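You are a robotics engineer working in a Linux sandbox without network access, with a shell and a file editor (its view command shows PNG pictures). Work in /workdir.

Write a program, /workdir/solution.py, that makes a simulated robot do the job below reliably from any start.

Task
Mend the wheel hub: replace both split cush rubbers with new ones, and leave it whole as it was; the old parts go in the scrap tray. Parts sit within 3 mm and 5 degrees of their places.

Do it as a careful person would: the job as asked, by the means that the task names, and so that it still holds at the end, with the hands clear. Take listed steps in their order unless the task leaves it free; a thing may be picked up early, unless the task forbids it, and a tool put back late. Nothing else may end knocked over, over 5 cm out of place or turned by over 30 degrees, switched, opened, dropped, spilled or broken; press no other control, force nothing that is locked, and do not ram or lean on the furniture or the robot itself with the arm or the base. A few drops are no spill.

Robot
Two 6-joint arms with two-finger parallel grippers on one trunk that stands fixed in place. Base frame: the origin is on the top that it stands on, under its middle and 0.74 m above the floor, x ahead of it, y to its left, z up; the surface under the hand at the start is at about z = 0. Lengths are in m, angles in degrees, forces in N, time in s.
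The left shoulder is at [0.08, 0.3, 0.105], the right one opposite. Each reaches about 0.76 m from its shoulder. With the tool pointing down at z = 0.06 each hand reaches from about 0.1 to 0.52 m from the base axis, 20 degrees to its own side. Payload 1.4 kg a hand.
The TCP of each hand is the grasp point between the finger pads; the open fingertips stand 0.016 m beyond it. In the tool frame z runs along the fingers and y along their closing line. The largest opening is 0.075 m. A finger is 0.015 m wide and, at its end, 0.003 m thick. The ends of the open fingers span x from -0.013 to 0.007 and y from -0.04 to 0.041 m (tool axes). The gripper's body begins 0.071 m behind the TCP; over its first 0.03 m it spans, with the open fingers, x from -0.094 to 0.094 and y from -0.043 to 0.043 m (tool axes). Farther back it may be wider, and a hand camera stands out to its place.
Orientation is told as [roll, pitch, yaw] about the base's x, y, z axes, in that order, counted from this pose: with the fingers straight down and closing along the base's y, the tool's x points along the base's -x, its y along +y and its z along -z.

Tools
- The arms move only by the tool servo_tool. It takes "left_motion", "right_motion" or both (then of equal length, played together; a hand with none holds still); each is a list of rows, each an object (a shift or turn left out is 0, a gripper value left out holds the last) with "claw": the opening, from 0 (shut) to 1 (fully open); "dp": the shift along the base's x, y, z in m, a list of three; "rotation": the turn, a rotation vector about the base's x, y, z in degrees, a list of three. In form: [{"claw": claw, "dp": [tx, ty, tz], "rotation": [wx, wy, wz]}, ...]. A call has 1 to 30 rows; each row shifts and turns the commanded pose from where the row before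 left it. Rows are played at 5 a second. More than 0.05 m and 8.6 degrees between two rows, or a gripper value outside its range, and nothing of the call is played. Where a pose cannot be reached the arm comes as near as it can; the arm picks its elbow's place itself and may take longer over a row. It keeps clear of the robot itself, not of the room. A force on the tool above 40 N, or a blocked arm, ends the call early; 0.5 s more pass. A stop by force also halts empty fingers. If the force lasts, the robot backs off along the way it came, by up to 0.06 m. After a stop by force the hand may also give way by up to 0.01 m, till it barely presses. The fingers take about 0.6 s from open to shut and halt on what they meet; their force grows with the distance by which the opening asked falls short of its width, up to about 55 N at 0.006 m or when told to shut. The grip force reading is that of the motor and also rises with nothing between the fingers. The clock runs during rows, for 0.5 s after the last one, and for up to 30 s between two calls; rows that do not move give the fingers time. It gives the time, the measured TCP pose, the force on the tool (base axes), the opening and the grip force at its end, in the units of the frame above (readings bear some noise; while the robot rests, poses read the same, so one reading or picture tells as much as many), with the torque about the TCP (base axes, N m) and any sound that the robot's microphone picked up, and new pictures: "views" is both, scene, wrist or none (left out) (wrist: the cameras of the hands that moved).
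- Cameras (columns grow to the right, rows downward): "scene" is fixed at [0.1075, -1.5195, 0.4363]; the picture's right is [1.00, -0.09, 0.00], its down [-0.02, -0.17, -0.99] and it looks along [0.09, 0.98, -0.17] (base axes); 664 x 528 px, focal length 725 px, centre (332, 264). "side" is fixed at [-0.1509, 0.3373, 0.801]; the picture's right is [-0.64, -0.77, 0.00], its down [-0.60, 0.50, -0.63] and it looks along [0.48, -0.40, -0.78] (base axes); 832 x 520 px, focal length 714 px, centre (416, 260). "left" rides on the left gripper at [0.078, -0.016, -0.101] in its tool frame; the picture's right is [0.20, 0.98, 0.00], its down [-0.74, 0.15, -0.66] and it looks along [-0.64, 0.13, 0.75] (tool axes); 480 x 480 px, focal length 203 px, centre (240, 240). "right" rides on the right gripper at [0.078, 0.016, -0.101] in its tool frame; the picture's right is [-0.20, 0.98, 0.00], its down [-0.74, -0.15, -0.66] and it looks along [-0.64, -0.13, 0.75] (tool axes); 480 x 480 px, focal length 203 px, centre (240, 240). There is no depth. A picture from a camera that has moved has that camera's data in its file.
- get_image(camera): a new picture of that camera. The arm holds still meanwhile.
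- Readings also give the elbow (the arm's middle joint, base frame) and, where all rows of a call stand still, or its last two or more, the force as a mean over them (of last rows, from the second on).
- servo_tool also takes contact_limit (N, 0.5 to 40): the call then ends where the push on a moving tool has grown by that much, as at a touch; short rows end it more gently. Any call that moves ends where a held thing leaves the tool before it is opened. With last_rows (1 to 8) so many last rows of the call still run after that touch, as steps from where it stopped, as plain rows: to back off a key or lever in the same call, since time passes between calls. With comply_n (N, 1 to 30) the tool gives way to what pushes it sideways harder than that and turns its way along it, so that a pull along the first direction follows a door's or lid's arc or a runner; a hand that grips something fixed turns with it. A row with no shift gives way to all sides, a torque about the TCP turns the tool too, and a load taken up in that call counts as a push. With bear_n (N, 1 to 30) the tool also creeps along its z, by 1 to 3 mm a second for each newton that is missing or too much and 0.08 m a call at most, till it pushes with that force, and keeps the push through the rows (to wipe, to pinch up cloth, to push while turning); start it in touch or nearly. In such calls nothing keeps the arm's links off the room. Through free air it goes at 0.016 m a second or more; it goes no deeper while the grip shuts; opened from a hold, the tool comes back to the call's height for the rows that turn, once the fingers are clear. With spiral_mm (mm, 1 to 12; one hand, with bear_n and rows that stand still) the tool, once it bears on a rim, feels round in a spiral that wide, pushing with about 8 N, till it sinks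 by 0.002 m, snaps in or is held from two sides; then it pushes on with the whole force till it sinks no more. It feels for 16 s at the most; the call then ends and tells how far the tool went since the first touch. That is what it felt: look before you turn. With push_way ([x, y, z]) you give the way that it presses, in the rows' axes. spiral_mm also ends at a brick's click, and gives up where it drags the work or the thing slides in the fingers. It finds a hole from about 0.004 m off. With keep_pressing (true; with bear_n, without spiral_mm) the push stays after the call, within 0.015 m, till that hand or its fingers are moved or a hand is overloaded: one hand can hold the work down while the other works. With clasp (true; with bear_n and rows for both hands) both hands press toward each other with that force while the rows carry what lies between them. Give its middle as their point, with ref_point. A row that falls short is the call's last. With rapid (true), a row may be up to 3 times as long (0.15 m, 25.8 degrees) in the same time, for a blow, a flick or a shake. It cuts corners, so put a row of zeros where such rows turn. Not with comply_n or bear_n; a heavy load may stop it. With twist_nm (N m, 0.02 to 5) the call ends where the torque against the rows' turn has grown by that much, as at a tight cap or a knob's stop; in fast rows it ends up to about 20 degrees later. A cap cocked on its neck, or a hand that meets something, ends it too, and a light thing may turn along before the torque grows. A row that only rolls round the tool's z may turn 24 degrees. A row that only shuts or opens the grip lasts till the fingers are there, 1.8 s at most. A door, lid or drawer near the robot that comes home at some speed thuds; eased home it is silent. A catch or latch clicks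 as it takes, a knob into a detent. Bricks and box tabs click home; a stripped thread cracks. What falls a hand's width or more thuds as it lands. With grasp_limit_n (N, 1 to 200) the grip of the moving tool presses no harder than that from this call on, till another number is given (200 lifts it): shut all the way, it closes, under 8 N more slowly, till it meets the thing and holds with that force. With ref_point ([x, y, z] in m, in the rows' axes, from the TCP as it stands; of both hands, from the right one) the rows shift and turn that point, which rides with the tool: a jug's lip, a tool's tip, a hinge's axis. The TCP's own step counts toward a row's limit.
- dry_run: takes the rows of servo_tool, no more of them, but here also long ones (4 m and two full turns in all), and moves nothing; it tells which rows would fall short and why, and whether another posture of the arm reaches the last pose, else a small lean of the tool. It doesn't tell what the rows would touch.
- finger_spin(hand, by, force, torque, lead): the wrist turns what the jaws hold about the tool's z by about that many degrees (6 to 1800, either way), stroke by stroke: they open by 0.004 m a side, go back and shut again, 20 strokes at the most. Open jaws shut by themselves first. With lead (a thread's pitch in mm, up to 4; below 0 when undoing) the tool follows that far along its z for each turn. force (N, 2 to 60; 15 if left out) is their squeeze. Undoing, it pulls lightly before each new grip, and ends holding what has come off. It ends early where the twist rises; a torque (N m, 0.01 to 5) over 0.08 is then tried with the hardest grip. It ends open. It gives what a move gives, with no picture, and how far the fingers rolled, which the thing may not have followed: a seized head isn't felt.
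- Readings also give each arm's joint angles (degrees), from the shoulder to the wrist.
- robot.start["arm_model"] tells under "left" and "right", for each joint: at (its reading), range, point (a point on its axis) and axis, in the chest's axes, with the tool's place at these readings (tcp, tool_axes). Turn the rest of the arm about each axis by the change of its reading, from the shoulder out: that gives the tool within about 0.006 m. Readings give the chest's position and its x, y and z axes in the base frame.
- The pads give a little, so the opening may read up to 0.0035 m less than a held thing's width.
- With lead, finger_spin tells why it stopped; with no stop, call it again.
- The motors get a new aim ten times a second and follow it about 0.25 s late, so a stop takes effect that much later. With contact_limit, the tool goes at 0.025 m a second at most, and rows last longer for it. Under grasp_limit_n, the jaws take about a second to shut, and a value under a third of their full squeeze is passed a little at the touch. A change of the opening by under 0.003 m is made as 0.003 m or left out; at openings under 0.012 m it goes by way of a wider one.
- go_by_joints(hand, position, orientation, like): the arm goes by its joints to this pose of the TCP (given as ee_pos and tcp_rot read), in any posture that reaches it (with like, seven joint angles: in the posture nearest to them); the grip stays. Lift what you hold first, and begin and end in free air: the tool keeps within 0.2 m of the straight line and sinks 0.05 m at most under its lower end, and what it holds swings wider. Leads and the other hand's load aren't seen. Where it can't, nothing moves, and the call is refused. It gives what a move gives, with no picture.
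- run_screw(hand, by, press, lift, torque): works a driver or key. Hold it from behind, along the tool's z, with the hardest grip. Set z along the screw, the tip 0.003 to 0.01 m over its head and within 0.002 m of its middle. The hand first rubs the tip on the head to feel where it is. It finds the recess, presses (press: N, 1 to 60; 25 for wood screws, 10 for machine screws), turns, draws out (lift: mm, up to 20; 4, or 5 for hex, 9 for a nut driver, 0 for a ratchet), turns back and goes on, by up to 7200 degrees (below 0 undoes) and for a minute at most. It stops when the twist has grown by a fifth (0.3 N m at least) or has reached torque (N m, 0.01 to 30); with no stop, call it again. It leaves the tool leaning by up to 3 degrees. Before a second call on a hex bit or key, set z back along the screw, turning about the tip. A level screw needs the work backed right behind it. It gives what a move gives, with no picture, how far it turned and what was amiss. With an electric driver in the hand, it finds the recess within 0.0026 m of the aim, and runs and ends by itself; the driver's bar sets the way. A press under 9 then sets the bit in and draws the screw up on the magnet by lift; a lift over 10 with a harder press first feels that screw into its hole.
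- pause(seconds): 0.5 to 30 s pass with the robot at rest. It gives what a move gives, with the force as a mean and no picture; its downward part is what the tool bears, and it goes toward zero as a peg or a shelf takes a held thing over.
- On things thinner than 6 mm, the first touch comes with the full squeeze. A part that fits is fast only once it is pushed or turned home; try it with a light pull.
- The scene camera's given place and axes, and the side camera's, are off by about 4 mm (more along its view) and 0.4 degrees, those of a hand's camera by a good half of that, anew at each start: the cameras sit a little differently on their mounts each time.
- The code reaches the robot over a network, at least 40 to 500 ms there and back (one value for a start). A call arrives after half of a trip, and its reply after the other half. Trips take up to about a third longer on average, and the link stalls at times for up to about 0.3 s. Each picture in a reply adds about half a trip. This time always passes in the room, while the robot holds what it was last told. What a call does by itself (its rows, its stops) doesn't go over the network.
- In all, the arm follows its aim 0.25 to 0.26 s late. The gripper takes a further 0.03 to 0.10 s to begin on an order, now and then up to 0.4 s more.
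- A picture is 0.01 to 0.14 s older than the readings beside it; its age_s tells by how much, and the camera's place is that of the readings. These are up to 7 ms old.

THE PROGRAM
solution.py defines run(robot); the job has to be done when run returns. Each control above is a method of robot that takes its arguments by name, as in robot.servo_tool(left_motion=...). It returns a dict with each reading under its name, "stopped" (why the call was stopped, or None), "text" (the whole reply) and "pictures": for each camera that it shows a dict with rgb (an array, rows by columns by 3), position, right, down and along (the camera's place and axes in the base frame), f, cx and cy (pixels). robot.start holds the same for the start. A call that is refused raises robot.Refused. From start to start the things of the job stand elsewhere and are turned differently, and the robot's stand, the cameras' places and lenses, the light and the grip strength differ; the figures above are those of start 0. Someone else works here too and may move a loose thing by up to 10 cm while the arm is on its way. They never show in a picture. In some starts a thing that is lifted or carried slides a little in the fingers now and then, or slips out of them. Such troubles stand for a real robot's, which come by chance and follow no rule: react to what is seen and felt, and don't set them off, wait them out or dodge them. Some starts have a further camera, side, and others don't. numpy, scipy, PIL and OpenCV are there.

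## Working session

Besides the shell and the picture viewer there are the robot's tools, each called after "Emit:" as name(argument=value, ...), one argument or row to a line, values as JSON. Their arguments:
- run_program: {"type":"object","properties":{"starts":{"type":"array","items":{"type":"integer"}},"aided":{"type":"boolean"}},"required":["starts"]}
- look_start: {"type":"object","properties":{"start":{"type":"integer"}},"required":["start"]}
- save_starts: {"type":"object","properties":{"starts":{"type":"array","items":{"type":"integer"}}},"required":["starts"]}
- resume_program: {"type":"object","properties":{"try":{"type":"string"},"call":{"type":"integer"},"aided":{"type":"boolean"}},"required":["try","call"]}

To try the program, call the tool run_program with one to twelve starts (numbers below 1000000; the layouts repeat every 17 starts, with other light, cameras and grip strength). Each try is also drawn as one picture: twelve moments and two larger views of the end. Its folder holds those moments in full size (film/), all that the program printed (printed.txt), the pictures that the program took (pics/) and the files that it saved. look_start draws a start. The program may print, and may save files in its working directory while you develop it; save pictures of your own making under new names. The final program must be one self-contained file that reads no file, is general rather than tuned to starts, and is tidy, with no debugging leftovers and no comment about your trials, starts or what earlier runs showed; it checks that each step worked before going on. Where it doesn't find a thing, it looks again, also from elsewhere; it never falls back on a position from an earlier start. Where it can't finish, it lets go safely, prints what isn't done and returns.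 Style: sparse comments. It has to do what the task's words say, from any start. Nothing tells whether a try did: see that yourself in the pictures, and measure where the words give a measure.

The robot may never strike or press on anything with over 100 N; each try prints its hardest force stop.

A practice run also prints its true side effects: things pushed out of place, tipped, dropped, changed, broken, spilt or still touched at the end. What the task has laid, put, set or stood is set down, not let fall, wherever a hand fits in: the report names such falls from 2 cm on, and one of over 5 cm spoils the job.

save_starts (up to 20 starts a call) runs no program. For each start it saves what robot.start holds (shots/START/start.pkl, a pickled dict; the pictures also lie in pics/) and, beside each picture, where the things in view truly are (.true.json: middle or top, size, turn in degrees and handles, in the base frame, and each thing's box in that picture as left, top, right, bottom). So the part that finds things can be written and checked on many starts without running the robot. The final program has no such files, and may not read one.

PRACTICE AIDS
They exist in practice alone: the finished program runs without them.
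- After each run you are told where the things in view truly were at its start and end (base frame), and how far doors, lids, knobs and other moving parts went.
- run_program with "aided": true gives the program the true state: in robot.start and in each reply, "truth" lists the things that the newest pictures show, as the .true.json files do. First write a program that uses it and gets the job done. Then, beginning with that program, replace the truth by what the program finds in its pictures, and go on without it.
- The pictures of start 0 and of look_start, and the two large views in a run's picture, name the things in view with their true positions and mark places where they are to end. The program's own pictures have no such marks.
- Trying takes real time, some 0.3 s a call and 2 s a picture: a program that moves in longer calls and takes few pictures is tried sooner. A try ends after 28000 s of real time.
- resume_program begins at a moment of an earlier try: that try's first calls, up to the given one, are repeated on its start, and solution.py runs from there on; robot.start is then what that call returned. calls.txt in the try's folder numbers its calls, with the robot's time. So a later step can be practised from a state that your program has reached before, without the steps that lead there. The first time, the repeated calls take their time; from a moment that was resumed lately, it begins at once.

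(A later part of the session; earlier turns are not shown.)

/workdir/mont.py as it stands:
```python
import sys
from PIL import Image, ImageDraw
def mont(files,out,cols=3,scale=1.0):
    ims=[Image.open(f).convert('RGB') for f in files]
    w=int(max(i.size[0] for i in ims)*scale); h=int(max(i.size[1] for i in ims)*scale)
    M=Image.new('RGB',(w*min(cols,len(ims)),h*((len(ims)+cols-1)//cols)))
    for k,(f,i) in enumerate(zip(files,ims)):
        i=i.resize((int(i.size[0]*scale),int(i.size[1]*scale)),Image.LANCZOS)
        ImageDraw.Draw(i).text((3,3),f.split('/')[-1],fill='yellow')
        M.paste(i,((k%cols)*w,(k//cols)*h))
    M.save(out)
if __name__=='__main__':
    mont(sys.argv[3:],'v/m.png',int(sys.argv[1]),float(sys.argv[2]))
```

Emit:
run_program(
  starts=[75,76,77,78,79,80,81,82,83,84],
  aided=true,
)

```text
start 75: the program ran to its end; ended at 399 s after 164 calls; force stops 0; side effects: none; picture: runs/028_start75/film.png
truly, at the start (base frame, m): cush rubber middle [0.151, 0.147, 0.014], turned -69.0 degrees; cush rubber middle [0.198, 0.237, 0.014], turned 41.0 degrees; sprocket carrier middle [0.31, -0.05, 0.082], turned -90.0 degrees; axle spacer middle [0.31, -0.05, 0.112], turned -90.0 degrees; scrap tray top [0.36, 0.17, 0.004], turned -90.0 degrees; scrap tray middle [0.36, 0.17, 0.015], turned -90.0 degrees; cork friction plate middle [0.415, -0.45, 0.016], turned -12.0 degrees; wheel hub leaflet middle [0.563, -0.132, 0.133], turned -92.0 degrees; cork friction plate middle [0.255, -0.45, 0.016], turned -64.0 degrees; ribbed board middle [0.415, -0.53, 0.007], turned -90.0 degrees; wheel hub middle [0.31, -0.05, 0.033], turned -90.0 degrees; ribbed board middle [0.255, -0.53, 0.007], turned -90.0 degrees; cork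 friction plate middle [0.415, -0.61, 0.016], turned -38.0 degrees
truly, at the end (base frame, m): cush rubber middle [0.151, 0.147, 0.014], turned -69.0 degrees; cush rubber middle [0.273, -0.023, 0.062], turned -90.0 degrees; cush rubber middle [0.198, 0.237, 0.014], turned 41.0 degrees; sprocket carrier middle [0.31, -0.05, 0.082], turned -90.0 degrees; axle spacer middle [0.33, -0.223, 0.013], turned -46.0 degrees; scrap tray top [0.36, 0.17, 0.004], turned -90.0 degrees; cork friction plate middle [0.255, -0.45, 0.016], turned -64.0 degrees; ribbed board middle [0.255, -0.53, 0.007], turned -90.0 degrees; scrap tray middle [0.36, 0.17, 0.015], turned -90.0 degrees; cork friction plate middle [0.255, -0.61, 0.016], turned -90.0 degrees; cork friction plate middle [0.415, -0.45, 0.016], turned -12.0 degrees; ribbed board middle [0.415, -0.53, 0.007], turned -90.0 degrees; cork friction plate middle [0.415, -0.61, 0.016], turned -38.0 degrees; wheel hub middle [0.31, -0.05, 0.033], turned -90.0 degrees
! inject 34 ['hover', 'mount'] 7 of 14
! 34 dropped
! 94 the spacer is not in sight
! 112 the spacer is not where it was thought to be
! 114 the spacer is not in sight
! 131 the spacer is not where it was thought to be
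! 133 the spacer is not in sight
! 136 the spacer is not where it was thought to be
! 138 the spacer is not in sight
! 154 the spacer is not where it was thought to be
! 156 the spacer is not in sight
! 159 the spacer is not where it was thought to be
! 161 the spacer is not in sight
Not finished (the spacer is not in sight): 2 split rubber(s) not in the scrap tray; 2 pocket(s) without a good rubber; the spacer is not seen in the carrier

start 76: the program ran to its end; ended at 229 s after 84 calls; force stops 0; side effects: none; picture: runs/028_start76/film.png
truly, at the start (base frame, m): cush rubber middle [0.306, 0.2, 0.062], turned -90.0 degrees; cush rubber middle [0.007, 0.42, 0.014], turned -30.0 degrees; cush rubber middle [0.33, 0.322, 0.014], turned 177.0 degrees; cush rubber middle [0.274, 0.156, 0.062], turned -90.0 degrees; sprocket carrier middle [0.26, 0.2, 0.082], turned -90.0 degrees; axle spacer middle [0.26, 0.2, 0.112], turned -90.0 degrees; split cush rubber middle [0.223, 0.173, 0.062], turned -90.0 degrees; scrap tray top [0.21, 0.519, 0.004], turned -22.0 degrees; ribbed board middle [0.365, -0.28, 0.007], turned -90.0 degrees; cork friction plate middle [0.365, -0.36, 0.016], turned -38.0 degrees; wheel hub leaflet middle [0.541, 0.231, 0.133], turned -91.0 degrees; cork friction plate middle [0.365, -0.2, 0.016], turned -12.0 degrees; wheel hub middle [0.26, 0.2, 0.033], turned -90.0 degrees; ribbed board middle [0.205, -0.28, 0.007], turned -90.0 degrees; cork friction plate middle [0.205, -0.36, 0.016], turned -90.0 degrees; cork friction plate middle [0.205, -0.2, 0.016], turned -64.0 degrees
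truly, at the end (base frame, m): cush rubber middle [0.007, 0.42, 0.014], turned -30.0 degrees; sprocket carrier middle [0.26, 0.2, 0.082], turned -90.0 degrees; axle spacer middle [0.237, 0.028, 0.013], turned -149.0 degrees; scrap tray top [0.21, 0.519, 0.004], turned -22.0 degrees; cork friction plate middle [0.205, -0.36, 0.016], turned -90.0 degrees; scrap tray middle [0.21, 0.519, 0.015], turned -22.0 degrees; ribbed board middle [0.205, -0.28, 0.007], turned -90.0 degrees; cork friction plate middle [0.365, -0.36, 0.016], turned -38.0 degrees; wheel hub middle [0.26, 0.2, 0.033], turned -90.0 degrees; ribbed board middle [0.365, -0.28, 0.007], turned -90.0 degrees; cork friction plate middle [0.205, -0.2, 0.016], turned -64.0 degrees; parts board middle [0.38, -0.55, 0.011], turned -90.0 degrees; cork friction plate middle [0.365, -0.2, 0.016], turned -12.0 degrees; wheel hub leaflet middle [0.541, 0.231, 0.133], turned -91.0 degrees; clutch leaflet middle [0.555, -0.55, 0.133], turned -90.0 degrees; steel clutch plate middle [0.205, -0.74, 0.015], turned -79.0 degrees
! inject 38 ['hover', 'park'] 11 of 15
! 38 dropped
! 81 no arm gets a view from above
! 81 no arm gets a view from above
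! 81 no arm gets a view from above
! 81 no arm gets a view from above
! 81 no arm gets a view from above
! 81 no arm gets a view from above
! 81 no arm gets a view from above
! 81 no arm gets a view from above
! 81 no arm gets a view from above
! 81 no arm gets a view from above
! 81 no arm gets a view from above
Not finished (no arm gets a view from above): 2 split rubber(s) not in the scrap tray; 2 pocket(s) without a good rubber; the spacer is not seen in the carrier

start 77: the program ran to its end; ended at 533 s after 195 calls; force stops 0; side effects: none; picture: runs/028_start77/film.png
truly, at the start (base frame, m): cush rubber middle [0.001, 0.108, 0.014], turned 12.0 degrees; cush rubber middle [0.135, 0.04, 0.014], turned -89.0 degrees; cush rubber middle [0.274, -0.044, 0.062], turned -90.0 degrees; sprocket carrier middle [0.26, 0.0, 0.082], turned -90.0 degrees; axle spacer middle [0.26, 0.0, 0.112], turned -90.0 degrees; split cush rubber middle [0.223, -0.027, 0.062], turned -90.0 degrees; scrap tray top [0.31, 0.22, 0.004], turned -90.0 degrees; cork friction plate middle [0.365, -0.4, 0.016], turned -12.0 degrees; scrap tray middle [0.31, 0.22, 0.015], turned -90.0 degrees; ribbed board middle [0.365, -0.48, 0.007], turned -90.0 degrees; cork friction plate middle [0.205, -0.4, 0.016], turned -64.0 degrees; cork friction plate middle [0.365, -0.56, 0.016], turned -38.0 degrees; ribbed board middle [0.205, -0.48, 0.007], turned -90.0 degrees; wheel hub leaflet middle [0.525, 0.023, 0.133], turned -94.0 degrees; wheel hub middle [0.26, 0.0, 0.033], turned -90.0 degrees; cork friction plate middle [0.205, -0.56, 0.016], turned -90.0 degrees
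truly, at the end (base frame, m): cush rubber middle [0.001, 0.108, 0.014], turned 12.0 degrees; cush rubber middle [0.223, 0.028, 0.062], turned -90.0 degrees; cush rubber middle [0.135, 0.04, 0.014], turned -89.0 degrees; cush rubber middle [0.274, -0.043, 0.062], turned -90.0 degrees; sprocket carrier middle [0.261, 0.0, 0.082], turned 126.0 degrees; axle spacer middle [0.108, -0.232, 0.013], turned 178.0 degrees; split cush rubber middle [0.223, -0.026, 0.062], turned -90.0 degrees; scrap tray top [0.31, 0.22, 0.004], turned -90.0 degrees; cork friction plate middle [0.205, -0.4, 0.016], turned -64.0 degrees; ribbed board middle [0.205, -0.48, 0.007], turned -90.0 degrees; cork friction plate middle [0.205, -0.56, 0.016], turned -90.0 degrees; cork friction plate middle [0.365, -0.4, 0.016], turned -12.0 degrees; scrap tray middle [0.31, 0.22, 0.015], turned -90.0 degrees; ribbed board middle [0.365, -0.48, 0.007], turned -90.0 degrees; cork friction plate middle [0.365, -0.56, 0.016], turned -38.0 degrees; wheel hub middle [0.26, 0.001, 0.033], turned -90.0 degrees
! inject 42 ['hover', 'mount'] 7 of 13
! 42 dropped
! 49 the carrier is not where it was thought to be
! 76 dropped
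! 92 dropped
! 110 dropped
Not finished (the spacer is not to be seen): 2 split rubber(s) not in the scrap tray; 2 pocket(s) without a good rubber; the spacer is not seen in the carrier

start 78: the program ran to its end; ended at 110 s after 44 calls; force stops 0; side effects: none; picture: runs/028_start78/film.png
truly, at the start (base frame, m): cush rubber middle [0.279, 0.274, 0.014], turned 99.0 degrees; cush rubber middle [0.143, 0.152, 0.014], turned -23.0 degrees; sprocket carrier middle [0.31, 0.15, 0.082], turned -90.0 degrees; axle spacer middle [0.31, 0.15, 0.112], turned -90.0 degrees; scrap tray top [0.204, 0.481, 0.004], turned -55.0 degrees; cork friction plate middle [0.415, -0.25, 0.016], turned -12.0 degrees; ribbed board middle [0.415, -0.33, 0.007], turned -90.0 degrees; cork friction plate middle [0.415, -0.41, 0.016], turned -38.0 degrees; wheel hub leaflet middle [0.56, 0.226, 0.133], turned -83.0 degrees; cork friction plate middle [0.255, -0.25, 0.016], turned -64.0 degrees; ribbed board middle [0.255, -0.33, 0.007], turned -90.0 degrees; wheel hub middle [0.31, 0.15, 0.033], turned -90.0 degrees; cork friction plate middle [0.255, -0.41, 0.016], turned -90.0 degrees; scrap tray middle [0.204, 0.481, 0.015], turned -55.0 degrees; parts board middle [0.43, -0.6, 0.011], turned -90.0 degrees; clutch leaflet middle [0.605, -0.6, 0.133], turned -90.0 degrees
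truly, at the end (base frame, m): cush rubber middle [0.279, 0.274, 0.014], turned 99.0 degrees; cush rubber middle [0.143, 0.152, 0.014], turned -23.0 degrees; sprocket carrier middle [0.31, 0.15, 0.082], turned -162.0 degrees; axle spacer middle [0.311, 0.15, 0.112], turned -164.0 degrees; scrap tray top [0.204, 0.481, 0.004], turned -55.0 degrees; cork friction plate middle [0.255, -0.41, 0.016], turned -90.0 degrees; scrap tray middle [0.204, 0.481, 0.015], turned -55.0 degrees; ribbed board middle [0.255, -0.33, 0.007], turned -90.0 degrees; cork friction plate middle [0.255, -0.25, 0.016], turned -64.0 degrees; cork friction plate middle [0.415, -0.41, 0.016], turned -38.0 degrees; ribbed board middle [0.415, -0.33, 0.007], turned -90.0 degrees; cork friction plate middle [0.415, -0.25, 0.016], turned -12.0 degrees; wheel hub middle [0.31, 0.15, 0.033], turned -90.0 degrees; parts board middle [0.43, -0.6, 0.011], turned -90.0 degrees; wheel hub leaflet middle [0.56, 0.226, 0.133], turned -83.0 degrees; steel clutch plate middle [0.255, -0.79, 0.015], turned -79.0 degrees
! inject 14 ['hover', 'park'] 19 of 22
! 14 dropped

start 79: the program ran to its end; ended at 405 s after 160 calls; force stops 0; side effects: none; picture: runs/028_start79/film.png
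truly, at the start (base frame, m): cush rubber middle [0.351, 0.111, 0.014], turned -105.0 degrees; cush rubber middle [0.137, 0.039, 0.014], turned 30.0 degrees; cush rubber middle [0.324, -0.094, 0.062], turned -90.0 degrees; sprocket carrier middle [0.31, -0.05, 0.082], turned -90.0 degrees; axle spacer middle [0.31, -0.05, 0.112], turned -90.0 degrees; split cush rubber middle [0.273, -0.077, 0.062], turned -90.0 degrees; scrap tray top [0.245, 0.25, 0.004], turned 115.0 degrees; cork friction plate middle [0.415, -0.45, 0.016], turned -12.0 degrees; scrap tray middle [0.245, 0.25, 0.015], turned 115.0 degrees; cork friction plate middle [0.255, -0.45, 0.016], turned -64.0 degrees; wheel hub leaflet middle [0.55, -0.113, 0.133], turned -80.0 degrees; ribbed board middle [0.415, -0.53, 0.007], turned -90.0 degrees; wheel hub middle [0.31, -0.05, 0.033], turned -90.0 degrees; ribbed board middle [0.255, -0.53, 0.007], turned -90.0 degrees; cork friction plate middle [0.415, -0.61, 0.016], turned -38.0 degrees; cork friction plate middle [0.255, -0.61, 0.016], turned -90.0 degrees
truly, at the end (base frame, m): cush rubber middle [0.351, 0.111, 0.014], turned -105.0 degrees; cush rubber middle [0.273, -0.023, 0.062], turned -90.0 degrees; cush rubber middle [0.137, 0.039, 0.014], turned 30.0 degrees; cush rubber middle [0.324, -0.094, 0.062], turned -90.0 degrees; sprocket carrier middle [0.31, -0.05, 0.082], turned -90.0 degrees; axle spacer middle [0.294, -0.188, 0.013], turned 136.0 degrees; split cush rubber middle [0.273, -0.077, 0.062], turned -90.0 degrees; scrap tray top [0.245, 0.25, 0.004], turned 115.0 degrees; cork friction plate middle [0.255, -0.45, 0.016], turned -64.0 degrees; scrap tray middle [0.245, 0.25, 0.015], turned 115.0 degrees; ribbed board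 middle [0.255, -0.53, 0.007], turned -90.0 degrees; cork friction plate middle [0.415, -0.45, 0.016], turned -12.0 degrees; cork friction plate middle [0.255, -0.61, 0.016], turned -90.0 degrees; ribbed board middle [0.415, -0.53, 0.007], turned -90.0 degrees; cork friction plate middle [0.415, -0.61, 0.016], turned -38.0 degrees; wheel hub middle [0.31, -0.05, 0.033], turned -90.0 degrees
! inject 13 ['hover', 'park'] 7 of 16
! 13 dropped
! 73 the spacer is not in sight
! 89 the spacer is not where it was thought to be
! 90 the spacer is not where it was thought to be
! 91 the spacer is not in sight
! 108 the spacer is not where it was thought to be
! 109 the spacer is not in sight
! 123 the spacer is not where it was thought to be
! 124 the spacer is not in sight
! 140 the spacer is not where it was thought to be
! 141 the spacer is not in sight
! 157 the spacer is not where it was thought to be
Not finished (the spacer is not where it was thought to be): 2 split rubber(s) not in the scrap tray; 2 pocket(s) without a good rubber; the spacer is not seen in the carrier

start 80: the program ran to its end; ended at 154 s after 66 calls; force stops 0; side effects: none; picture: runs/028_start80/film.png
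truly, at the start (base frame, m): cush rubber middle [0.095, 0.123, 0.014], turned 89.0 degrees; cush rubber middle [0.196, 0.077, 0.014], turned -127.0 degrees; cush rubber middle [0.324, -0.094, 0.062], turned -90.0 degrees; sprocket carrier middle [0.31, -0.05, 0.082], turned -90.0 degrees; axle spacer middle [0.31, -0.05, 0.112], turned -90.0 degrees; split cush rubber middle [0.273, -0.077, 0.062], turned -90.0 degrees; scrap tray top [0.311, 0.22, 0.004], turned -176.0 degrees; scrap tray middle [0.311, 0.22, 0.015], turned -176.0 degrees; cork friction plate middle [0.415, -0.45, 0.016], turned -12.0 degrees; cork friction plate middle [0.255, -0.45, 0.016], turned -64.0 degrees; ribbed board middle [0.415, -0.53, 0.007], turned -90.0 degrees; wheel hub leaflet middle [0.547, 0.077, 0.133], turned -93.0 degrees; wheel hub middle [0.31, -0.05, 0.033], turned -90.0 degrees; ribbed board middle [0.255, -0.53, 0.007], turned -90.0 degrees; cork friction plate middle [0.415, -0.61, 0.016], turned -38.0 degrees; cork friction plate middle [0.255, -0.61, 0.016], turned -90.0 degrees
truly, at the end (base frame, m): cush rubber middle [0.356, -0.05, 0.062], turned -90.0 degrees; cush rubber middle [0.095, 0.123, 0.014], turned 89.0 degrees; cush rubber middle [0.273, -0.023, 0.062], turned -90.0 degrees; cush rubber middle [0.196, 0.077, 0.014], turned -127.0 degrees; cush rubber middle [0.324, -0.094, 0.062], turned -90.0 degrees; sprocket carrier middle [0.31, -0.05, 0.082], turned -90.0 degrees; axle spacer middle [0.31, -0.05, 0.112], turned -88.0 degrees; split cush rubber middle [0.324, -0.006, 0.062], turned -90.0 degrees; split cush rubber middle [0.273, -0.077, 0.062], turned -90.0 degrees; scrap tray top [0.311, 0.22, 0.004], turned -176.0 degrees; cork friction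 plate middle [0.255, -0.45, 0.016], turned -64.0 degrees; scrap tray middle [0.311, 0.22, 0.015], turned -176.0 degrees; ribbed board middle [0.255, -0.53, 0.007], turned -90.0 degrees; cork friction plate middle [0.415, -0.45, 0.016], turned -12.0 degrees; cork friction plate middle [0.255, -0.61, 0.016], turned -90.0 degrees; ribbed board middle [0.415, -0.53, 0.007], turned -90.0 degrees
! inject 34 ['hover', 'mount'] 2 of 16
! 34 dropped

start 81: the program ran to its end; ended at 295 s after 127 calls; force stops 0; side effects: none; picture: runs/028_start81/film.png
truly, at the start (base frame, m): cush rubber middle [0.235, 0.083, 0.014], turned -109.0 degrees; cush rubber middle [0.183, -0.127, 0.014], turned 44.0 degrees; cush rubber middle [0.324, -0.094, 0.062], turned -90.0 degrees; sprocket carrier middle [0.31, -0.05, 0.082], turned -90.0 degrees; axle spacer middle [0.31, -0.05, 0.112], turned -90.0 degrees; split cush rubber middle [0.273, -0.077, 0.062], turned -90.0 degrees; scrap tray top [0.36, 0.17, 0.004], turned -90.0 degrees; scrap tray middle [0.36, 0.17, 0.015], turned -90.0 degrees; cork friction plate middle [0.415, -0.45, 0.016], turned -12.0 degrees; wheel hub leaflet middle [0.541, -0.115, 0.133], turned -94.0 degrees; cork friction plate middle [0.255, -0.45, 0.016], turned -64.0 degrees; ribbed board middle [0.415, -0.53, 0.007], turned -90.0 degrees; wheel hub middle [0.31, -0.05, 0.033], turned -90.0 degrees; ribbed board middle [0.255, -0.53, 0.007], turned -90.0 degrees; cork friction plate middle [0.415, -0.61, 0.016], turned -38.0 degrees; cork friction plate middle [0.255, -0.61, 0.016], turned -90.0 degrees
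truly, at the end (base frame, m): cush rubber middle [0.235, 0.083, 0.014], turned -109.0 degrees; cush rubber middle [0.183, -0.127, 0.014], turned 44.0 degrees; cush rubber middle [0.324, -0.094, 0.062], turned -90.0 degrees; sprocket carrier middle [0.31, -0.05, 0.082], turned -90.0 degrees; axle spacer middle [0.31, -0.05, 0.112], turned 125.0 degrees; split cush rubber middle [0.273, -0.077, 0.062], turned -90.0 degrees; scrap tray top [0.36, 0.17, 0.004], turned -90.0 degrees; cork friction plate middle [0.255, -0.45, 0.016], turned -64.0 degrees; ribbed board middle [0.255, -0.53, 0.007], turned -90.0 degrees; scrap tray middle [0.36, 0.17, 0.015], turned -90.0 degrees; cork friction plate middle [0.415, -0.45, 0.016], turned -12.0 degrees; cork friction plate middle [0.255, -0.61, 0.016], turned -90.0 degrees; ribbed board middle [0.415, -0.53, 0.007], turned -90.0 degrees; cork friction plate middle [0.415, -0.61, 0.016], turned -38.0 degrees; wheel hub middle [0.31, -0.05, 0.033], turned -90.0 degrees; wheel hub leaflet middle [0.541, -0.115, 0.133], turned -94.0 degrees
! inject 30 ['hover', 'mount'] 4 of 14
! 30 dropped

start 82: the program ran to its end; ended at 153 s after 45 calls; force stops 0; side effects: none; picture: runs/028_start82/film.png
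truly, at the start (base frame, m): cush rubber middle [0.256, -0.05, 0.062], turned -90.0 degrees; cush rubber middle [0.285, -0.173, 0.014], turned 21.0 degrees; cush rubber middle [0.173, -0.023, 0.062], turned -90.0 degrees; cush rubber middle [-0.027, 0.246, 0.014], turned -148.0 degrees; cush rubber middle [0.224, -0.094, 0.062], turned -90.0 degrees; sprocket carrier middle [0.21, -0.05, 0.082], turned -90.0 degrees; axle spacer middle [0.21, -0.05, 0.112], turned -90.0 degrees; split cush rubber middle [0.173, -0.077, 0.062], turned -90.0 degrees; scrap tray top [0.257, 0.143, 0.004], turned 66.0 degrees; cork friction plate middle [0.315, -0.45, 0.016], turned -12.0 degrees; scrap tray middle [0.257, 0.143, 0.015], turned 66.0 degrees; ribbed board middle [0.315, -0.53, 0.007], turned -90.0 degrees; wheel hub leaflet middle [0.472, 0.021, 0.133], turned -93.0 degrees; cork friction plate middle [0.155, -0.45, 0.016], turned -64.0 degrees; wheel hub middle [0.21, -0.05, 0.033], turned -90.0 degrees; cork friction plate middle [0.315, -0.61, 0.016], turned -38.0 degrees
truly, at the end (base frame, m): cush rubber middle [0.256, -0.05, 0.062], turned -90.0 degrees; cush rubber middle [0.301, -0.181, 0.02], turned 78.0 degrees; cush rubber middle [0.173, -0.023, 0.062], turned -90.0 degrees; cush rubber middle [-0.027, 0.246, 0.014], turned -148.0 degrees; cush rubber middle [0.224, -0.094, 0.062], turned -90.0 degrees; sprocket carrier middle [0.296, -0.14, 0.051], turned -99.0 degrees; axle spacer middle [0.409, -0.207, 0.013], turned -108.0 degrees; split cush rubber middle [0.224, -0.006, 0.062], turned -90.0 degrees; split cush rubber middle [0.173, -0.077, 0.062], turned -90.0 degrees; scrap tray top [0.257, 0.143, 0.004], turned 66.0 degrees; cork friction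 plate middle [0.315, -0.45, 0.016], turned -12.0 degrees; cork friction plate middle [0.155, -0.45, 0.016], turned -64.0 degrees; ribbed board middle [0.315, -0.53, 0.007], turned -90.0 degrees; ribbed board middle [0.155, -0.53, 0.007], turned -90.0 degrees; scrap tray middle [0.257, 0.143, 0.015], turned 66.0 degrees; cork friction plate middle [0.315, -0.61, 0.016], turned -38.0 degrees
! inject 17 ['hover', 'park'] 6 of 19
! 17 dropped
Not finished (the carrier is not to be seen): 2 split rubber(s) not in the scrap tray; 2 pocket(s) without a good rubber; the carrier is not back on the hub

start 83: the program ran to its end; ended at 228 s after 92 calls; force stops 0; side effects: none; picture: runs/028_start83/film.png
truly, at the start (base frame, m): cush rubber middle [0.185, 0.094, 0.014], turned -15.0 degrees; cush rubber middle [0.199, 0.229, 0.014], turned 107.0 degrees; cush rubber middle [0.324, 0.006, 0.062], turned -90.0 degrees; sprocket carrier middle [0.31, 0.05, 0.082], turned -90.0 degrees; axle spacer middle [0.31, 0.05, 0.112], turned -90.0 degrees; split cush rubber middle [0.273, 0.023, 0.062], turned -90.0 degrees; scrap tray top [0.36, 0.27, 0.004], turned -90.0 degrees; scrap tray middle [0.36, 0.27, 0.015], turned -90.0 degrees; cork friction plate middle [0.415, -0.35, 0.016], turned -12.0 degrees; ribbed board middle [0.415, -0.43, 0.007], turned -90.0 degrees; wheel hub leaflet middle [0.535, 0.163, 0.133], turned -91.0 degrees; cork friction plate middle [0.255, -0.35, 0.016], turned -64.0 degrees; ribbed board middle [0.255, -0.43, 0.007], turned -90.0 degrees; cork friction plate middle [0.415, -0.51, 0.016], turned -38.0 degrees; wheel hub middle [0.31, 0.05, 0.033], turned -90.0 degrees; cork friction plate middle [0.255, -0.51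, 0.016], turned -90.0 degrees
truly, at the end (base frame, m): cush rubber middle [0.185, 0.094, 0.014], turned -15.0 degrees; cush rubber middle [0.199, 0.229, 0.014], turned 107.0 degrees; sprocket carrier middle [0.31, 0.05, 0.082], turned -90.0 degrees; axle spacer middle [0.31, 0.05, 0.112], turned -76.0 degrees; scrap tray top [0.36, 0.27, 0.004], turned -90.0 degrees; cork friction plate middle [0.255, -0.35, 0.016], turned -64.0 degrees; ribbed board middle [0.255, -0.43, 0.007], turned -90.0 degrees; cork friction plate middle [0.255, -0.51, 0.016], turned -90.0 degrees; scrap tray middle [0.36, 0.27, 0.015], turned -90.0 degrees; cork friction plate middle [0.415, -0.35, 0.016], turned -12.0 degrees; ribbed board middle [0.415, -0.43, 0.007], turned -90.0 degrees; cork friction plate middle [0.415, -0.51, 0.016], turned -38.0 degrees; wheel hub leaflet middle [0.535, 0.163, 0.133], turned -91.0 degrees; parts board middle [0.43, -0.7, 0.011], turned -90.0 degrees; wheel hub middle [0.31, 0.05, 0.033], turned -90.0 degrees
! inject 14 ['hover', 'park'] 7 of 14
! 14 dropped

start 84: the program ran to its end; ended at 362 s after 141 calls; force stops 0; side effects: none; picture: runs/028_start84/film.png
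truly, at the start (base frame, m): cush rubber middle [0.137, -0.061, 0.014], turned 85.0 degrees; cush rubber middle [0.251, 0.302, 0.014], turned -160.0 degrees; sprocket carrier middle [0.31, -0.05, 0.082], turned -90.0 degrees; axle spacer middle [0.31, -0.05, 0.112], turned -90.0 degrees; split cush rubber middle [0.273, -0.077, 0.062], turned -90.0 degrees; scrap tray top [0.348, 0.112, 0.004], turned 9.0 degrees; cork friction plate middle [0.415, -0.45, 0.016], turned -12.0 degrees; scrap tray middle [0.348, 0.112, 0.015], turned 9.0 degrees; cork friction plate middle [0.255, -0.45, 0.016], turned -64.0 degrees; ribbed board middle [0.415, -0.53, 0.007], turned -90.0 degrees; wheel hub middle [0.31, -0.05, 0.033], turned -90.0 degrees; ribbed board middle [0.255, -0.53, 0.007], turned -90.0 degrees; wheel hub leaflet middle [0.572, -0.048, 0.133], turned -91.0 degrees; cork friction plate middle [0.415, -0.61, 0.016], turned -38.0 degrees
truly, at the end (base frame, m): cush rubber middle [0.137, -0.061, 0.014], turned 85.0 degrees; cush rubber middle [0.251, 0.302, 0.014], turned -160.0 degrees; sprocket carrier middle [0.31, -0.05, 0.082], turned -90.0 degrees; axle spacer middle [0.31, -0.051, 0.112], turned 92.0 degrees; split cush rubber middle [0.273, -0.077, 0.062], turned -90.0 degrees; scrap tray top [0.348, 0.112, 0.004], turned 9.0 degrees; cork friction plate middle [0.255, -0.45, 0.016], turned -64.0 degrees; ribbed board middle [0.255, -0.53, 0.007], turned -90.0 degrees; cork friction plate middle [0.415, -0.45, 0.016], turned -12.0 degrees; cork friction plate middle [0.255, -0.61, 0.016], turned -90.0 degrees; scrap tray middle [0.348, 0.112, 0.015], turned 9.0 degrees; ribbed board middle [0.415, -0.53, 0.007], turned -90.0 degrees; cork friction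 plate middle [0.415, -0.61, 0.016], turned -38.0 degrees; wheel hub middle [0.31, -0.05, 0.033], turned -90.0 degrees
! inject 33 ['hover', 'mount'] 10 of 16
! 33 dropped
! 86 the spacer is not where it was thought to be
! 90 the spacer is not in sight
! 105 the spacer is not where it was thought to be
```

```bash
cd /workdir; for s in 75 79 77; do echo == $s; grep -E "^      (rubber)|^!|^  grasp|^  set|^  insert|SLIDE" runs/028_start$s/log.txt | cut -c1-170 | head -24; done; grep -E "carrier " runs/028_start82/log.txt | tail -8 | cut -c1-200
```

```text
== 75
! inject 34 ['hover', 'mount'] 7 of 14
   SLIDE 34 sprocket carrier [ 44.3 -64.7  81.6] tilt 29 0 w 0.0385
! 34 dropped
  grasp spacer right 1.12 lean 16 [44. 12. 89. 63. 90.  4.]
   SLIDE 86 axle spacer [ -0.7  -0.2 -10.2] tilt 51 0 w 0.0347
  set aside [ 346.1 -221.7   33.5] rot [  0.  163.8  -0.4] 0.53
   SLIDE 87 axle spacer [ -0.4  -1.6 -10.4] tilt 50 0 w 0.0347
   SLIDE 88 axle spacer [ -0.9  -1.4 -10.7] tilt 51 0 w 0.0347
   SLIDE 89 axle spacer [ -0.2  -0.6 -10.8] tilt 51 0 w 0.0347
   SLIDE 90 axle spacer [ -0.4  -1.7 -10.7] tilt 51 0 w 0.0347
      rubber [ 330.7 -224.6   11.7] rot [-34.9  84.9  35.1] [0.38, 0.28, 0.29, 0.89, 0.89, 0.88, 0.3, 0.25, 0.29, 0.41, 0.33]
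  grasp spacer right 0.11 lean 38 [  5. -12. 145.  18.  66. -33.]
      rubber [ 332.8 -223.3   12.1] rot [-34.6  85.1  34.6] [0.4, 0.35, 0.38, 0.55, 0.94, 0.45, 0.39, 0.32, 0.38, 0.3, 0.36]
      rubber [ 343.3 -212.1    7.6] rot [-32.5  85.7  32.4] [0.46, 0.26, 0.35, 0.42, 0.51, 0.42, 0.3, 0.21, 0.36, 0.34, 0.34]
      rubber [ 336.8 -107.8   14.7] rot [-62.9  73.1  62.9] [0.23, 0.16, 0.3, 0.29, 0.25, 0.23, 0.35, 0.3, 0.26, 0.21, 0.3]
! 94 the spacer is not in sight
  grasp spacer right 1.12 lean 16 [44. 12. 89. 63. 90.  4.]
  grasp spacer right 1.22 lean 16 [ 17.   3. 122.  44.  99.  36.]
      rubber [ 329.5 -225.3   11.4] rot [-35.  85.  35.] [0.3, 0.39, 0.3, 0.91, 0.89, 0.88, 0.38, 0.27, 0.41, 0.5, 0.35]
! 112 the spacer is not where it was thought to be
  grasp spacer right 0.11 lean 38 [  5. -12. 145.  18.  66. -33.]
      rubber [ 332.7 -223.5   12.2] rot [-34.9  85.   34.9] [0.35, 0.29, 0.3, 0.57, 0.91, 0.56, 0.46, 0.32, 0.25, 0.32, 0.34]
      rubber [ 344.1 -212.1    7.6] rot [-32.4  85.8  32.4] [0.5, 0.15, 0.36, 0.54, 0.57, 0.39, 0.3, 0.32, 0.3, 0.27, 0.38]
      rubber [ 331.6 -108.2   19.8] rot [ 0. -0. -0.] [0.46, 0.16, 0.35, 0.35, 0.25, 0.31, 0.29, 0.34, 0.38, 0.34, 0.25]
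== 79
! inject 13 ['hover', 'park'] 7 of 16
   SLIDE 13 sprocket carrier [15.5 55.7 51. ] tilt 8 0 w 0.0387
! 13 dropped
  grasp spacer right 1.12 lean 16 [43. 12. 89. 65. 86. -2.]
   SLIDE 67 axle spacer [  2.7  -1.5 -10.4] tilt 43 0 w 0.0342
  set aside [ 345.5 -221.5   33.6] rot [  0.  164.2  -0.6] 0.54
   SLIDE 68 axle spacer [  0.5  -3.4 -10.3] tilt 43 0 w 0.0342
   SLIDE 69 axle spacer [  1.1  -3.1 -10. ] tilt 43 0 w 0.0342
   SLIDE 70 axle spacer [  0.9  -3.4 -10.1] tilt 43 0 w 0.0342
   SLIDE 71 axle spacer [  0.7  -1.9 -10.2] tilt 43 0 w 0.0342
      rubber [ 299.1 -183.3   13.5] rot [-35.6  84.8  35.6] [0.34, 0.34, 0.3, 0.21, 0.57, 0.59, 0.34, 0.23, 0.38, 0.52, 0.39]
! 73 the spacer is not in sight
  grasp spacer right 1.12 lean 16 [43. 12. 90. 64. 86. -2.]
  grasp spacer right 3.98 lean 16 [ 25.   1. 124.  51. 103.  70.]
      rubber [ 296.1 -187.5   10.4] rot [-36.1  84.6  36.2] [0.44, 0.4, 0.32, 0.98, 0.98, 0.98, 0.98, 0.25, 0.46, 0.42, 0.41]
! 89 the spacer is not where it was thought to be
  grasp spacer right 1.58 lean 38 [ 15. -19. 150.  17.  70. -20.]
      rubber [ 305.5 -178.     3.5] rot [ 0. -0.  0.] [0.66, 0.41, 0.35, 0.5, 0.49, 0.55, 0.54, 0.25, 0.34, 0.29, 0.29]
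! 90 the spacer is not where it was thought to be
  grasp spacer right 5.46 lean 38 [  9.  -4. 135.  37.  53. -61.]
      rubber [ 300.6 -177.7    5. ] rot [-40.1  83.4  40.1] [0.41, 0.25, 0.45, 0.46, 0.62, 0.6, 0.35, 0.29, 0.28, 0.34, 0.3]
! 91 the spacer is not in sight
  grasp spacer right 1.16 lean 16 [ 42.  12.  90.  65.  83. -12.]
  grasp spacer right 4.03 lean 16 [ 25.   1. 124.  51. 103.  69.]
== 77
! inject 42 ['hover', 'mount'] 7 of 13
   SLIDE 42 sprocket carrier [ 85.4 -27.   76.5] tilt 32 0 w 0.0385
! 42 dropped
! 49 the carrier is not where it was thought to be
   SLIDE 75 sprocket carrier [ 13.8 -31.7  78.6] tilt 0 1 w 0.0387
   SLIDE 76 sprocket carrier [ 14.  -31.6  78.5] tilt 0 1 w 0.0387
! 76 dropped
   SLIDE 91 sprocket carrier [ 2.  -6.6 33.5] tilt 0 0 w 0.0387
   SLIDE 92 sprocket carrier [ 2.  -6.6 33.4] tilt 0 0 w 0.0387
! 92 dropped
   SLIDE 109 sprocket carrier [26.3 68.3 82.8] tilt 28 1 w 0.0387
   SLIDE 110 sprocket carrier [26.3 68.4 82.8] tilt 28 1 w 0.0387
! 110 dropped
  grasp spacer left 1.12 lean 16 [56. 14. 87. 63. 91.  1.]
      carrier [351.7 -83.8 106.7] rot [  0.1   3.1 -28. ] 0.2
      carrier [322. -68.  90.] rot [0. 0. 0.] 0.0
      carrier [322. -68.  90.] rot [0. 0. 0.] 0.0
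      carrier [ 196.3 -148.4  103.9] rot [  9.1  -0.  -16.2] 0.1
      carrier [ 206.3 -149.   119.7] rot [-0.5 10.8  6. ] 0.08
      carrier [ 202. -140.   90.] rot [0. 0. 0.] 0.0
      carrier [ 202. -140.   90.] rot [0. 0. 0.] 0.0
<run_path>.Stuck: the carrier is not to be seen
```

```bash
cd /workdir && grep -vE "^      (glide|offsets|share|route|hub|seat|spot|pocket)" runs/028_start77/log.txt | awk '/\[4[0-9]\]|\[5[0-9]\]/{f=1} f' | cut -c1-190 | sed -n 1,130p
```

```text
    [40] t 108.7 right [0.2671, -0.2123, 0.0852] [-0.6, -7.1, 31.4] F [-0.3, -0.3, -8.3] w 0.0475 53.8  
      TRUTH sprocke [0.268, -0.21, 0.059] -102.0 0; axle sp [0.268, -0.21, 0.089] -102.0 0
  lift [-0.3 -0.3 -8.3]
    [41] t 109.8 right [0.2664, -0.2139, 0.0882] [-0.5, -7.3, 31.4] F [0.3, 0.9, -8.0] w 0.0475 53.5  
      TRUTH sprocke [0.267, -0.211, 0.062] -102.0 0; axle sp [0.267, -0.211, 0.092] -102.0 0
      carrier [ 267.  -212.2   69.7] rot [ -0.1   0.3 -11.9] 0.92
      hold [ 11.6  -0.8 108.6] rot [  53.4 -163.7   -4.1] world [ 266.6 -212.3  -20.3] rot [ -0.1   0.3 -11.9]
! inject 42 ['hover', 'mount'] 7 of 13
    [42] t 114.0 right [0.2397, -0.0421, 0.16] [-0.4, -7.9, 43.2] F [0.2, -1.0, 0.1] w 0.0385 0.0  
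   SLIDE 42 sprocket carrier [ 85.4 -27.   76.5] tilt 32 0 w 0.0385
      TRUTH cush ru [0.274, -0.043, 0.062] -90.0 0; sprocke [0.194, -0.103, 0.044] -89.0 32; axle sp [0.108, -0.232, 0.013] 177.0 90
! 42 dropped
    [43] t 115.5 right [0.2398, -0.0421, 0.16] [-0.4, -7.9, 43.2] F [-0.1, 0.3, 1.1] w 0.0595 0.1  
    [44] t 116.7 right [0.2391, -0.0422, 0.1711] [-0.4, -8.0, 43.3] F [-1.4, -0.4, -1.8] w 0.0595 0.1  
      TRUTH axle sp [0.108, -0.232, 0.013] 178.0 90
    [45] t 120.8 right [0.2189, -0.4151, 0.2112] [-3.2, -24.8, -28.2] F [0.2, -0.6, 0.0] w 0.0595 0.1  
    [46] t 124.0 left [0.228, 0.1596, 0.2211] [0.8, -24.4, -45.1] F [1.2, -1.4, 2.3] w 0.075 0.1  
    [47] t 127.2 left [0.2513, 0.3525, 0.2075] [1.7, -24.2, 9.5] F [0.9, 0.7, 0.6] w 0.075 0.0  
    [48] t 131.0 right [0.2325, -0.1676, 0.2193] [-2.7, -24.3, 47.7] F [0.4, 1.0, 1.1] w 0.0745 0.1  
      carrier [664.1 -84.5 -17.7] rot [-14.6  -4.1  29.7] 0.76
      carrier [570.   -8.2  28.2] rot [ -7.5  10.3 -18.1] 0.3
      carrier [564.2 -57.5 -23.1] rot [ 3.4 -6.4 16. ] 0.2
      carrier [ 201.8 -109.5   27.3] rot [ 6.6 -1.9  3.2] 0.14
      carrier [186.7 -96.   18.7] rot [  8.5   4.8 -35.8] 0.14
      carrier [ 194.7 -108.2   50.4] rot [ 27.  -14.8  15.4] 0.68
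  take carrier right [3.39, 1.01] [ 33. -28. 146.  37.  72.  50.]
    [49] t 135.3 right [0.1797, -0.1422, 0.1061] [30.0, -3.3, -14.0] F [1.1, 0.9, 0.7] w 0.0595 0.0  
      carrier [ 193.5 -107.3   50.9] rot [ 29.9 -10.   -2. ] 0.96
! 49 the carrier is not where it was thought to be
  take carrier right [3.49, 0.99] [ 57. -32. 144.  37.  83. -54.]
    [50] t 142.2 right [0.1896, -0.1388, 0.1108] [-21.6, -22.7, 116.9] F [0.6, 1.7, 0.1] w 0.0595 0.0  
      carrier [ 194.4 -107.7   50.1] rot [ 29.9 -10.6  -2.1] 0.92
    [51] t 143.9 right [0.1945, -0.1225, 0.0811] [-22.6, -22.6, 117.6] F [0.8, -0.4, 1.5] w 0.0595 0.0  
      carrier [ 193.5 -107.3   49.9] rot [ 29.8 -10.6  -2. ] 0.87
    [52] t 145.8 right [0.1964, -0.1142, 0.0667] [-22.6, -22.6, 117.5] F [0.6, -0.9, 1.5] w 0.0595 0.0  
    [53] t 147.2 right [0.1971, -0.1142, 0.0664] [-22.6, -22.5, 117.5] F [0.5, -0.3, 0.2] w 0.0468 49.7  
    [54] t 149.3 right [0.1833, -0.1405, 0.0899] [-19.7, -21.2, 116.0] F [-0.4, 1.0, -7.5] w 0.0468 49.4  
      TRUTH sprocke [0.178, -0.131, 0.066] -90.0 29
  lift [-0.4  1.  -7.5]
    [55] t 150.7 right [0.1902, -0.1337, 0.0959] [-22.0, -22.5, 117.1] F [-1.0, 0.9, -4.4] w 0.0468 49.3  
      TRUTH sprocke [0.185, -0.123, 0.073] -89.0 31
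      carrier [ 186.  -126.7   79.5] rot [ 29.3 -10.   -2. ] 0.87
      hold [ -2.1   0.4 109.6] rot [ 145.2 -105.8   -0. ] world [201.8 -83.1   2.3] rot [ 29.3 -10.   -2. ]
  park [ 266. -212.  -56.] rot [ -0.   -0.  -83.5] 0.84
    [56] t 155.2 right [0.2758, -0.2016, 0.0901] [-2.6, -2.0, 32.8] F [-2.0, -1.1, -6.9] w 0.0468 49.4  
      TRUTH sprocke [0.277, -0.199, 0.063] -172.0 4
      carrier [ 275.9 -200.9   70.7] rot [  2.   -3.8 -82.4] 0.95
      hold [ -2.4  -0.4 109.6] rot [-145.6  105.8   -0.3] world [ 281.9 -202.3  -19.1] rot [  2.   -3.8 -82.4]
    [57] t 157.0 right [0.2684, -0.2129, 0.0633] [-0.3, 0.7, 31.4] F [0.7, -0.2, -4.7] w 0.0468 49.4  
      TRUTH sprocke [0.269, -0.21, 0.036] -174.0 1
    [58] t 158.3 right [0.2685, -0.213, 0.0607] [-0.3, 0.7, 31.4] F [0.1, 0.2, -5.5] w 0.0468 49.7  
      TRUTH sprocke [0.269, -0.21, 0.033] -174.0 1
    [59] t 159.7 right [0.2687, -0.2129, 0.057] [-0.3, 0.7, 31.4] F [-0.2, 0.2, -4.1] w 0.0468 49.8  
      TRUTH sprocke [0.269, -0.21, 0.029] -174.0 1
    [60] t 161.1 right [0.2693, -0.2125, 0.0538] [-0.3, 0.7, 31.4] F [2.1, 0.8, 3.3] w 0.0468 49.9  
      TRUTH sprocke [0.27, -0.21, 0.027] -174.0 1
    [61] t 162.4 right [0.2691, -0.2118, 0.0526] [-0.1, 0.3, 31.4] F [3.5, -1.1, 9.9] w 0.0466 49.3  
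      TRUTH sprocke [0.27, -0.21, 0.026] -174.0 0
  down -0.8 [ 3.5 -1.1  9.9]
    [62] t 163.8 right [0.2688, -0.2121, 0.0531] [-0.1, 0.4, 31.4] F [-0.8, -2.2, -1.4] w 0.0466 50.0  
    [63] t 165.2 right [0.2667, -0.2131, 0.0538] [-0.2, 1.1, 31.5] F [0.8, -0.7, 0.2] w 0.0597 0.0  
    [64] t 167.4 right [0.2666, -0.2142, 0.1131] [-0.2, 1.3, 31.5] F [0.0, -0.4, -0.7] w 0.0597 0.1  
      carrier [ 269.4 -211.4   34.7] rot [ -0.2  -0.1 -83.7] 0.98
    [65] t 170.6 right [0.2667, -0.0034, 0.1601] [-2.2, -19.4, 57.4] F [-0.3, -1.1, -1.4] w 0.0747 0.0  
  pockets ['good', 'split', 'good', 'split', 'good'] ['good', 'split', 'good', 'split', 'good']
  seat errors [-0.   0.5 -0.1  0.4  0.1]
  take carrier right [2.85, 0.74] [ 20.  -6. 126.  58.  97.  61.]
    [66] t 172.9 right [0.2659, -0.0039, 0.1358] [-0.8, -7.6, 43.1] F [-2.3, -2.6, -0.5] w 0.0747 0.1  
    [67] t 177.4 right [0.2617, -0.2069, 0.1027] [-2.1, -7.6, -40.2] F [2.8, 0.1, 0.5] w 0.0597 0.1  
      carrier [ 269.7 -210.5   33.9] rot [ -0.1   0.2 -83.7] 0.96
    [68] t 179.2 right [0.2645, -0.2079, 0.0694] [-1.2, -7.4, -40.6] F [0.7, 0.7, 1.3] w 0.0597 0.1  
      carrier [ 270.  -211.3   33.6] rot [ -0.1   0.2 -83.9] 0.94
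    [69] t 181.2 right [0.263, -0.206, 0.053] [-1.7, -7.3, -40.4] F [0.4, -1.0, 0.7] w 0.0597 0.2  
    [70] t 182.3 right [0.2647, -0.2074, 0.0516] [-1.6, -7.2, -40.7] F [0.5, 0.0, 0.1] w 0.0597 0.1  
    [71] t 183.4 right [0.265, -0.2072, 0.0526] [-1.6, -7.3, -40.6] F [-0.9, -0.2, -1.1] w 0.0597 0.0  
    [72] t 184.8 right [0.2648, -0.2076, 0.0526] [-1.6, -7.3, -40.7] F [1.6, 1.9, 0.5] w 0.0475 52.5  
    [73] t 187.0 right [0.2629, -0.208, 0.0863] [-1.9, -7.1, -40.6] F [-0.1, -0.7, -7.2] w 0.0475 53.3  
      TRUTH sprocke [0.268, -0.211, 0.059] -174.0 0
  lift [-0.1 -0.7 -7.2]
    [74] t 188.2 right [0.2652, -0.2079, 0.0896] [-1.7, -7.2, -40.7] F [-1.6, 1.0, -6.9] w 0.0475 52.6  
      TRUTH sprocke [0.27, -0.21, 0.063] -174.0 0
      carrier [ 270.4 -211.4   70.6] rot [ -0.2   0.3 -84.1] 0.89
      hold [ 12.   -0.5 109.2] rot [  53.  -164.    -3.8] world [ 269.9 -211.4  -19.4] rot [ -0.2   0.3 -84.1]
    [75] t 191.1 right [0.223, -0.1511, 0.1336] [-0.7, -6.7, 8.6] F [-1.8, -1.5, -2.7] w 0.0387 0.1 stopped in row 9 (right hand): the held thing left the tool; the commanded pose is now the
   note 75 stopped in row 9 (right hand): the held thing left the tool; the commanded pose is now the measured one None
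   SLIDE 75 sprocket carrier [ 13.8 -31.7  78.6] tilt 0 1 w 0.0387
      TRUTH sprocke [0.221, -0.181, 0.026] -129.0 0
    [76] t 193.0 right [0.2233, -0.1512, 0.1335] [-0.7, -6.7, 8.5] F [-0.1, -0.4, -0.7] w 0.0387 0.1 stopped in row 9 (right hand): the held thing left the tool; the commanded pose is now th
   note 76 stopped in row 9 (right hand): the held thing left the tool; the commanded pose is now the measured one None
   SLIDE 76 sprocket carrier [ 14.  -31.6  78.5] tilt 0 1 w 0.0387
! 76 dropped
    [77] t 194.3 right [0.2233, -0.1513, 0.1335] [-0.7, -6.7, 8.5] F [0.0, 0.1, -0.1] w 0.0597 0.2  
    [78] t 196.1 right [0.2228, -0.151, 0.1705] [-0.7, -6.8, 8.5] F [-1.2, -0.7, -0.9] w 0.0597 0.1  
    [79] t 199.0 right [0.2192, -0.418, 0.2077] [-3.1, -24.4, -28.0] F [0.1, 0.0, -1.1] w 0.0597 0.1  
    [80] t 202.1 left [0.2274, 0.1597, 0.2208] [1.1, -24.7, -44.9] F [-2.4, 0.7, -3.2] w 0.075 0.0  
    [81] t 205.5 left [0.2532, 0.3517, 0.2078] [1.4, -24.3, 9.5] F [1.1, 0.7, 1.4] w 0.075 0.1  
    [82] t 209.2 right [0.2314, -0.1657, 0.2226] [-2.7, -24.5, 48.2] F [-0.4, -0.4, 0.2] w 0.0747 0.1  
      carrier [ 222.4 -182.7   31.9] rot [-0.  -0.2 32.8] 0.89
      carrier [ 222.3 -182.    34.6] rot [-0.1 -0.2 32.9] 0.96
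    [83] t 213.4 right [0.2221, -0.415, 0.2096] [-3.2, -24.5, -27.7] F [0.8, -0.8, 1.1] w 0.0747 0.0  
    [84] t 217.4 left [0.262, 0.0013, 0.1582] [0.7, -19.7, -54.9] F [-1.9, 1.9, -1.6] w 0.075 0.1  
  pockets ['good', 'split', 'good', 'split', 'good'] ['good', 'split', 'good', 'split', 'good']
  seat errors [-0.1  0.4  0.2  0.7 -0.1]
  take carrier right [3.32, 1.02] [ 34. -12. 131.  56.  96.  38.]
    [85] t 221.6 left [0.2554, 0.3499, 0.2115] [1.3, -24.6, 10.1] F [0.8, -0.2, 0.6] w 0.075 0.0  
    [86] t 227.3 right [0.2725, -0.003, 0.1363] [-0.5, -7.6, 105.6] F [-2.2, -2.8, -1.2] w 0.0747 0.1  
    [87] t 232.7 right [0.2174, -0.1806, 0.1045] [-1.1, -7.5, -4.7] F [1.0, 0.7, 1.3] w 0.0597 0.1  
      carrier [ 221.5 -183.5   33.6] rot [   0.     0.  -111.5] 0.98
    [88] t 234.5 right [0.2172, -0.1832, 0.0682] [-1.1, -7.6, -4.9] F [-0.3, 0.5, 1.2] w 0.0597 0.2  
      carrier [ 221.2 -183.8   33.3] rot [  -0.2    0.1 -111.5] 0.96
    [89] t 236.3 right [0.2179, -0.1838, 0.0531] [-1.3, -6.9, -4.8] F [-0.2, 0.6, 0.3] w 0.0597 0.1  
    [90] t 237.7 right [0.2181, -0.1831, 0.0528] [-1.1, -7.0, -4.5] F [-0.9, -0.7, 0.4] w 0.0477 54.1  
      TRUTH sprocke [0.221, -0.182, 0.026] -129.0 0
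    [91] t 239.7 right [0.2183, -0.1834, 0.0868] [-1.3, -6.9, -4.4] F [-0.1, -1.1, -1.6] w 0.0387 0.2 stopped in row 7 (right hand): the held thing left the tool; the commanded pose is now t
   note 91 stopped in row 7 (right hand): the held thing left the tool; the commanded pose is now the measured one None
   SLIDE 91 sprocket carrier [ 2.  -6.6 33.5] tilt 0 0 w 0.0387
      TRUTH sprocke [0.222, -0.191, 0.026] -127.0 0
    [92] t 241.5 right [0.2183, -0.1834, 0.0867] [-1.3, -6.9, -4.4] F [0.8, 0.7, 0.1] w 0.0387 0.2 stopped in row 7 (right hand): the held thing left the tool; the commanded pose is now the 
   note 92 stopped in row 7 (right hand): the held thing left the tool; the commanded pose is now the measured one None
   SLIDE 92 sprocket carrier [ 2.  -6.6 33.4] tilt 0 0 w 0.0387
! 92 dropped
    [93] t 242.8 right [0.2183, -0.1834, 0.0867] [-1.3, -6.8, -4.4] F [0.1, 0.1, -0.6] w 0.0597 0.1  
    [94] t 244.8 right [0.2192, -0.1844, 0.1366] [-1.2, -6.9, -4.4] F [-1.4, -0.5, -1.1] w 0.0597 0.0  
    [95] t 247.5 right [0.2195, -0.4173, 0.2101] [-3.1, -24.5, -27.9] F [1.1, -2.3, 1.5] w 0.0597 0.0  
    [96] t 250.6 left [0.2265, 0.16, 0.2191] [1.0, -24.7, -44.7] F [-0.2, 0.5, -0.7] w 0.075 0.1  
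    [97] t 253.9 left [0.2526, 0.3519, 0.21] [1.4, -24.3, 9.6] F [1.1, -0.1, 1.0] w 0.075 0.1  
    [98] t 257.6 right [0.2326, -0.1638, 0.2184] [-2.8, -24.5, 48.1] F [1.3, 1.0, 1.5] w 0.0747 0.0  
      carrier [ 220.6 -191.2   34. ] rot [ 0.1 -0.3 34.4] 0.91
      carrier [ 221.6 -192.8   34.3] rot [ 0.  -0.1 34.2] 0.99
    [99] t 260.4 right [0.2679, -0.0046, 0.1593] [-2.4, -19.3, 58.1] F [-2.0, -1.8, -1.6] w 0.0747 0.2  
```

```bash
cd /workdir && grep TRUTH runs/028_start82/log.txt | tail -2 | cut -c1-300; grep TRUTH runs/026_start65/log.txt | tail -2 | cut -c1-300; ls runs/028_start82/o0[2-4]*.jpg | tr '\n' ' '; python3 mont.py 3 0.45 $(ls runs/028_start82/o0[2-4]*.jpg | sed -n '3,8p')
```

```text
      TRUTH sprocke [0.211, -0.049, 0.117] -90.0 0; axle sp [0.211, -0.049, 0.147] -90.0 0
      TRUTH cush ru [0.301, -0.181, 0.02] 78.0 56; sprocke [0.296, -0.14, 0.051] -99.0 38; axle sp [0.409, -0.207, 0.013] -108.0 90
      TRUTH sprocke [-0.052, -0.15, 0.062] 45.0 0
      TRUTH sprocke [0.007, -0.147, 0.04] 14.0 22
runs/028_start82/o021_left.jpg runs/028_start82/o023_right.jpg runs/028_start82/o025_left.jpg runs/028_start82/o027_right.jpg runs/028_start82/o028_right.jpg runs/028_start82/o030_left.jpg runs/028_start82/o032_right.jpg runs/028_start82/o034_left.jpg runs/028_start82/o036_right.jpg runs/028_start82/o038_left.jpg runs/028_start82/o040_right.jpg runs/028_start82/o042_right.jpg 
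```

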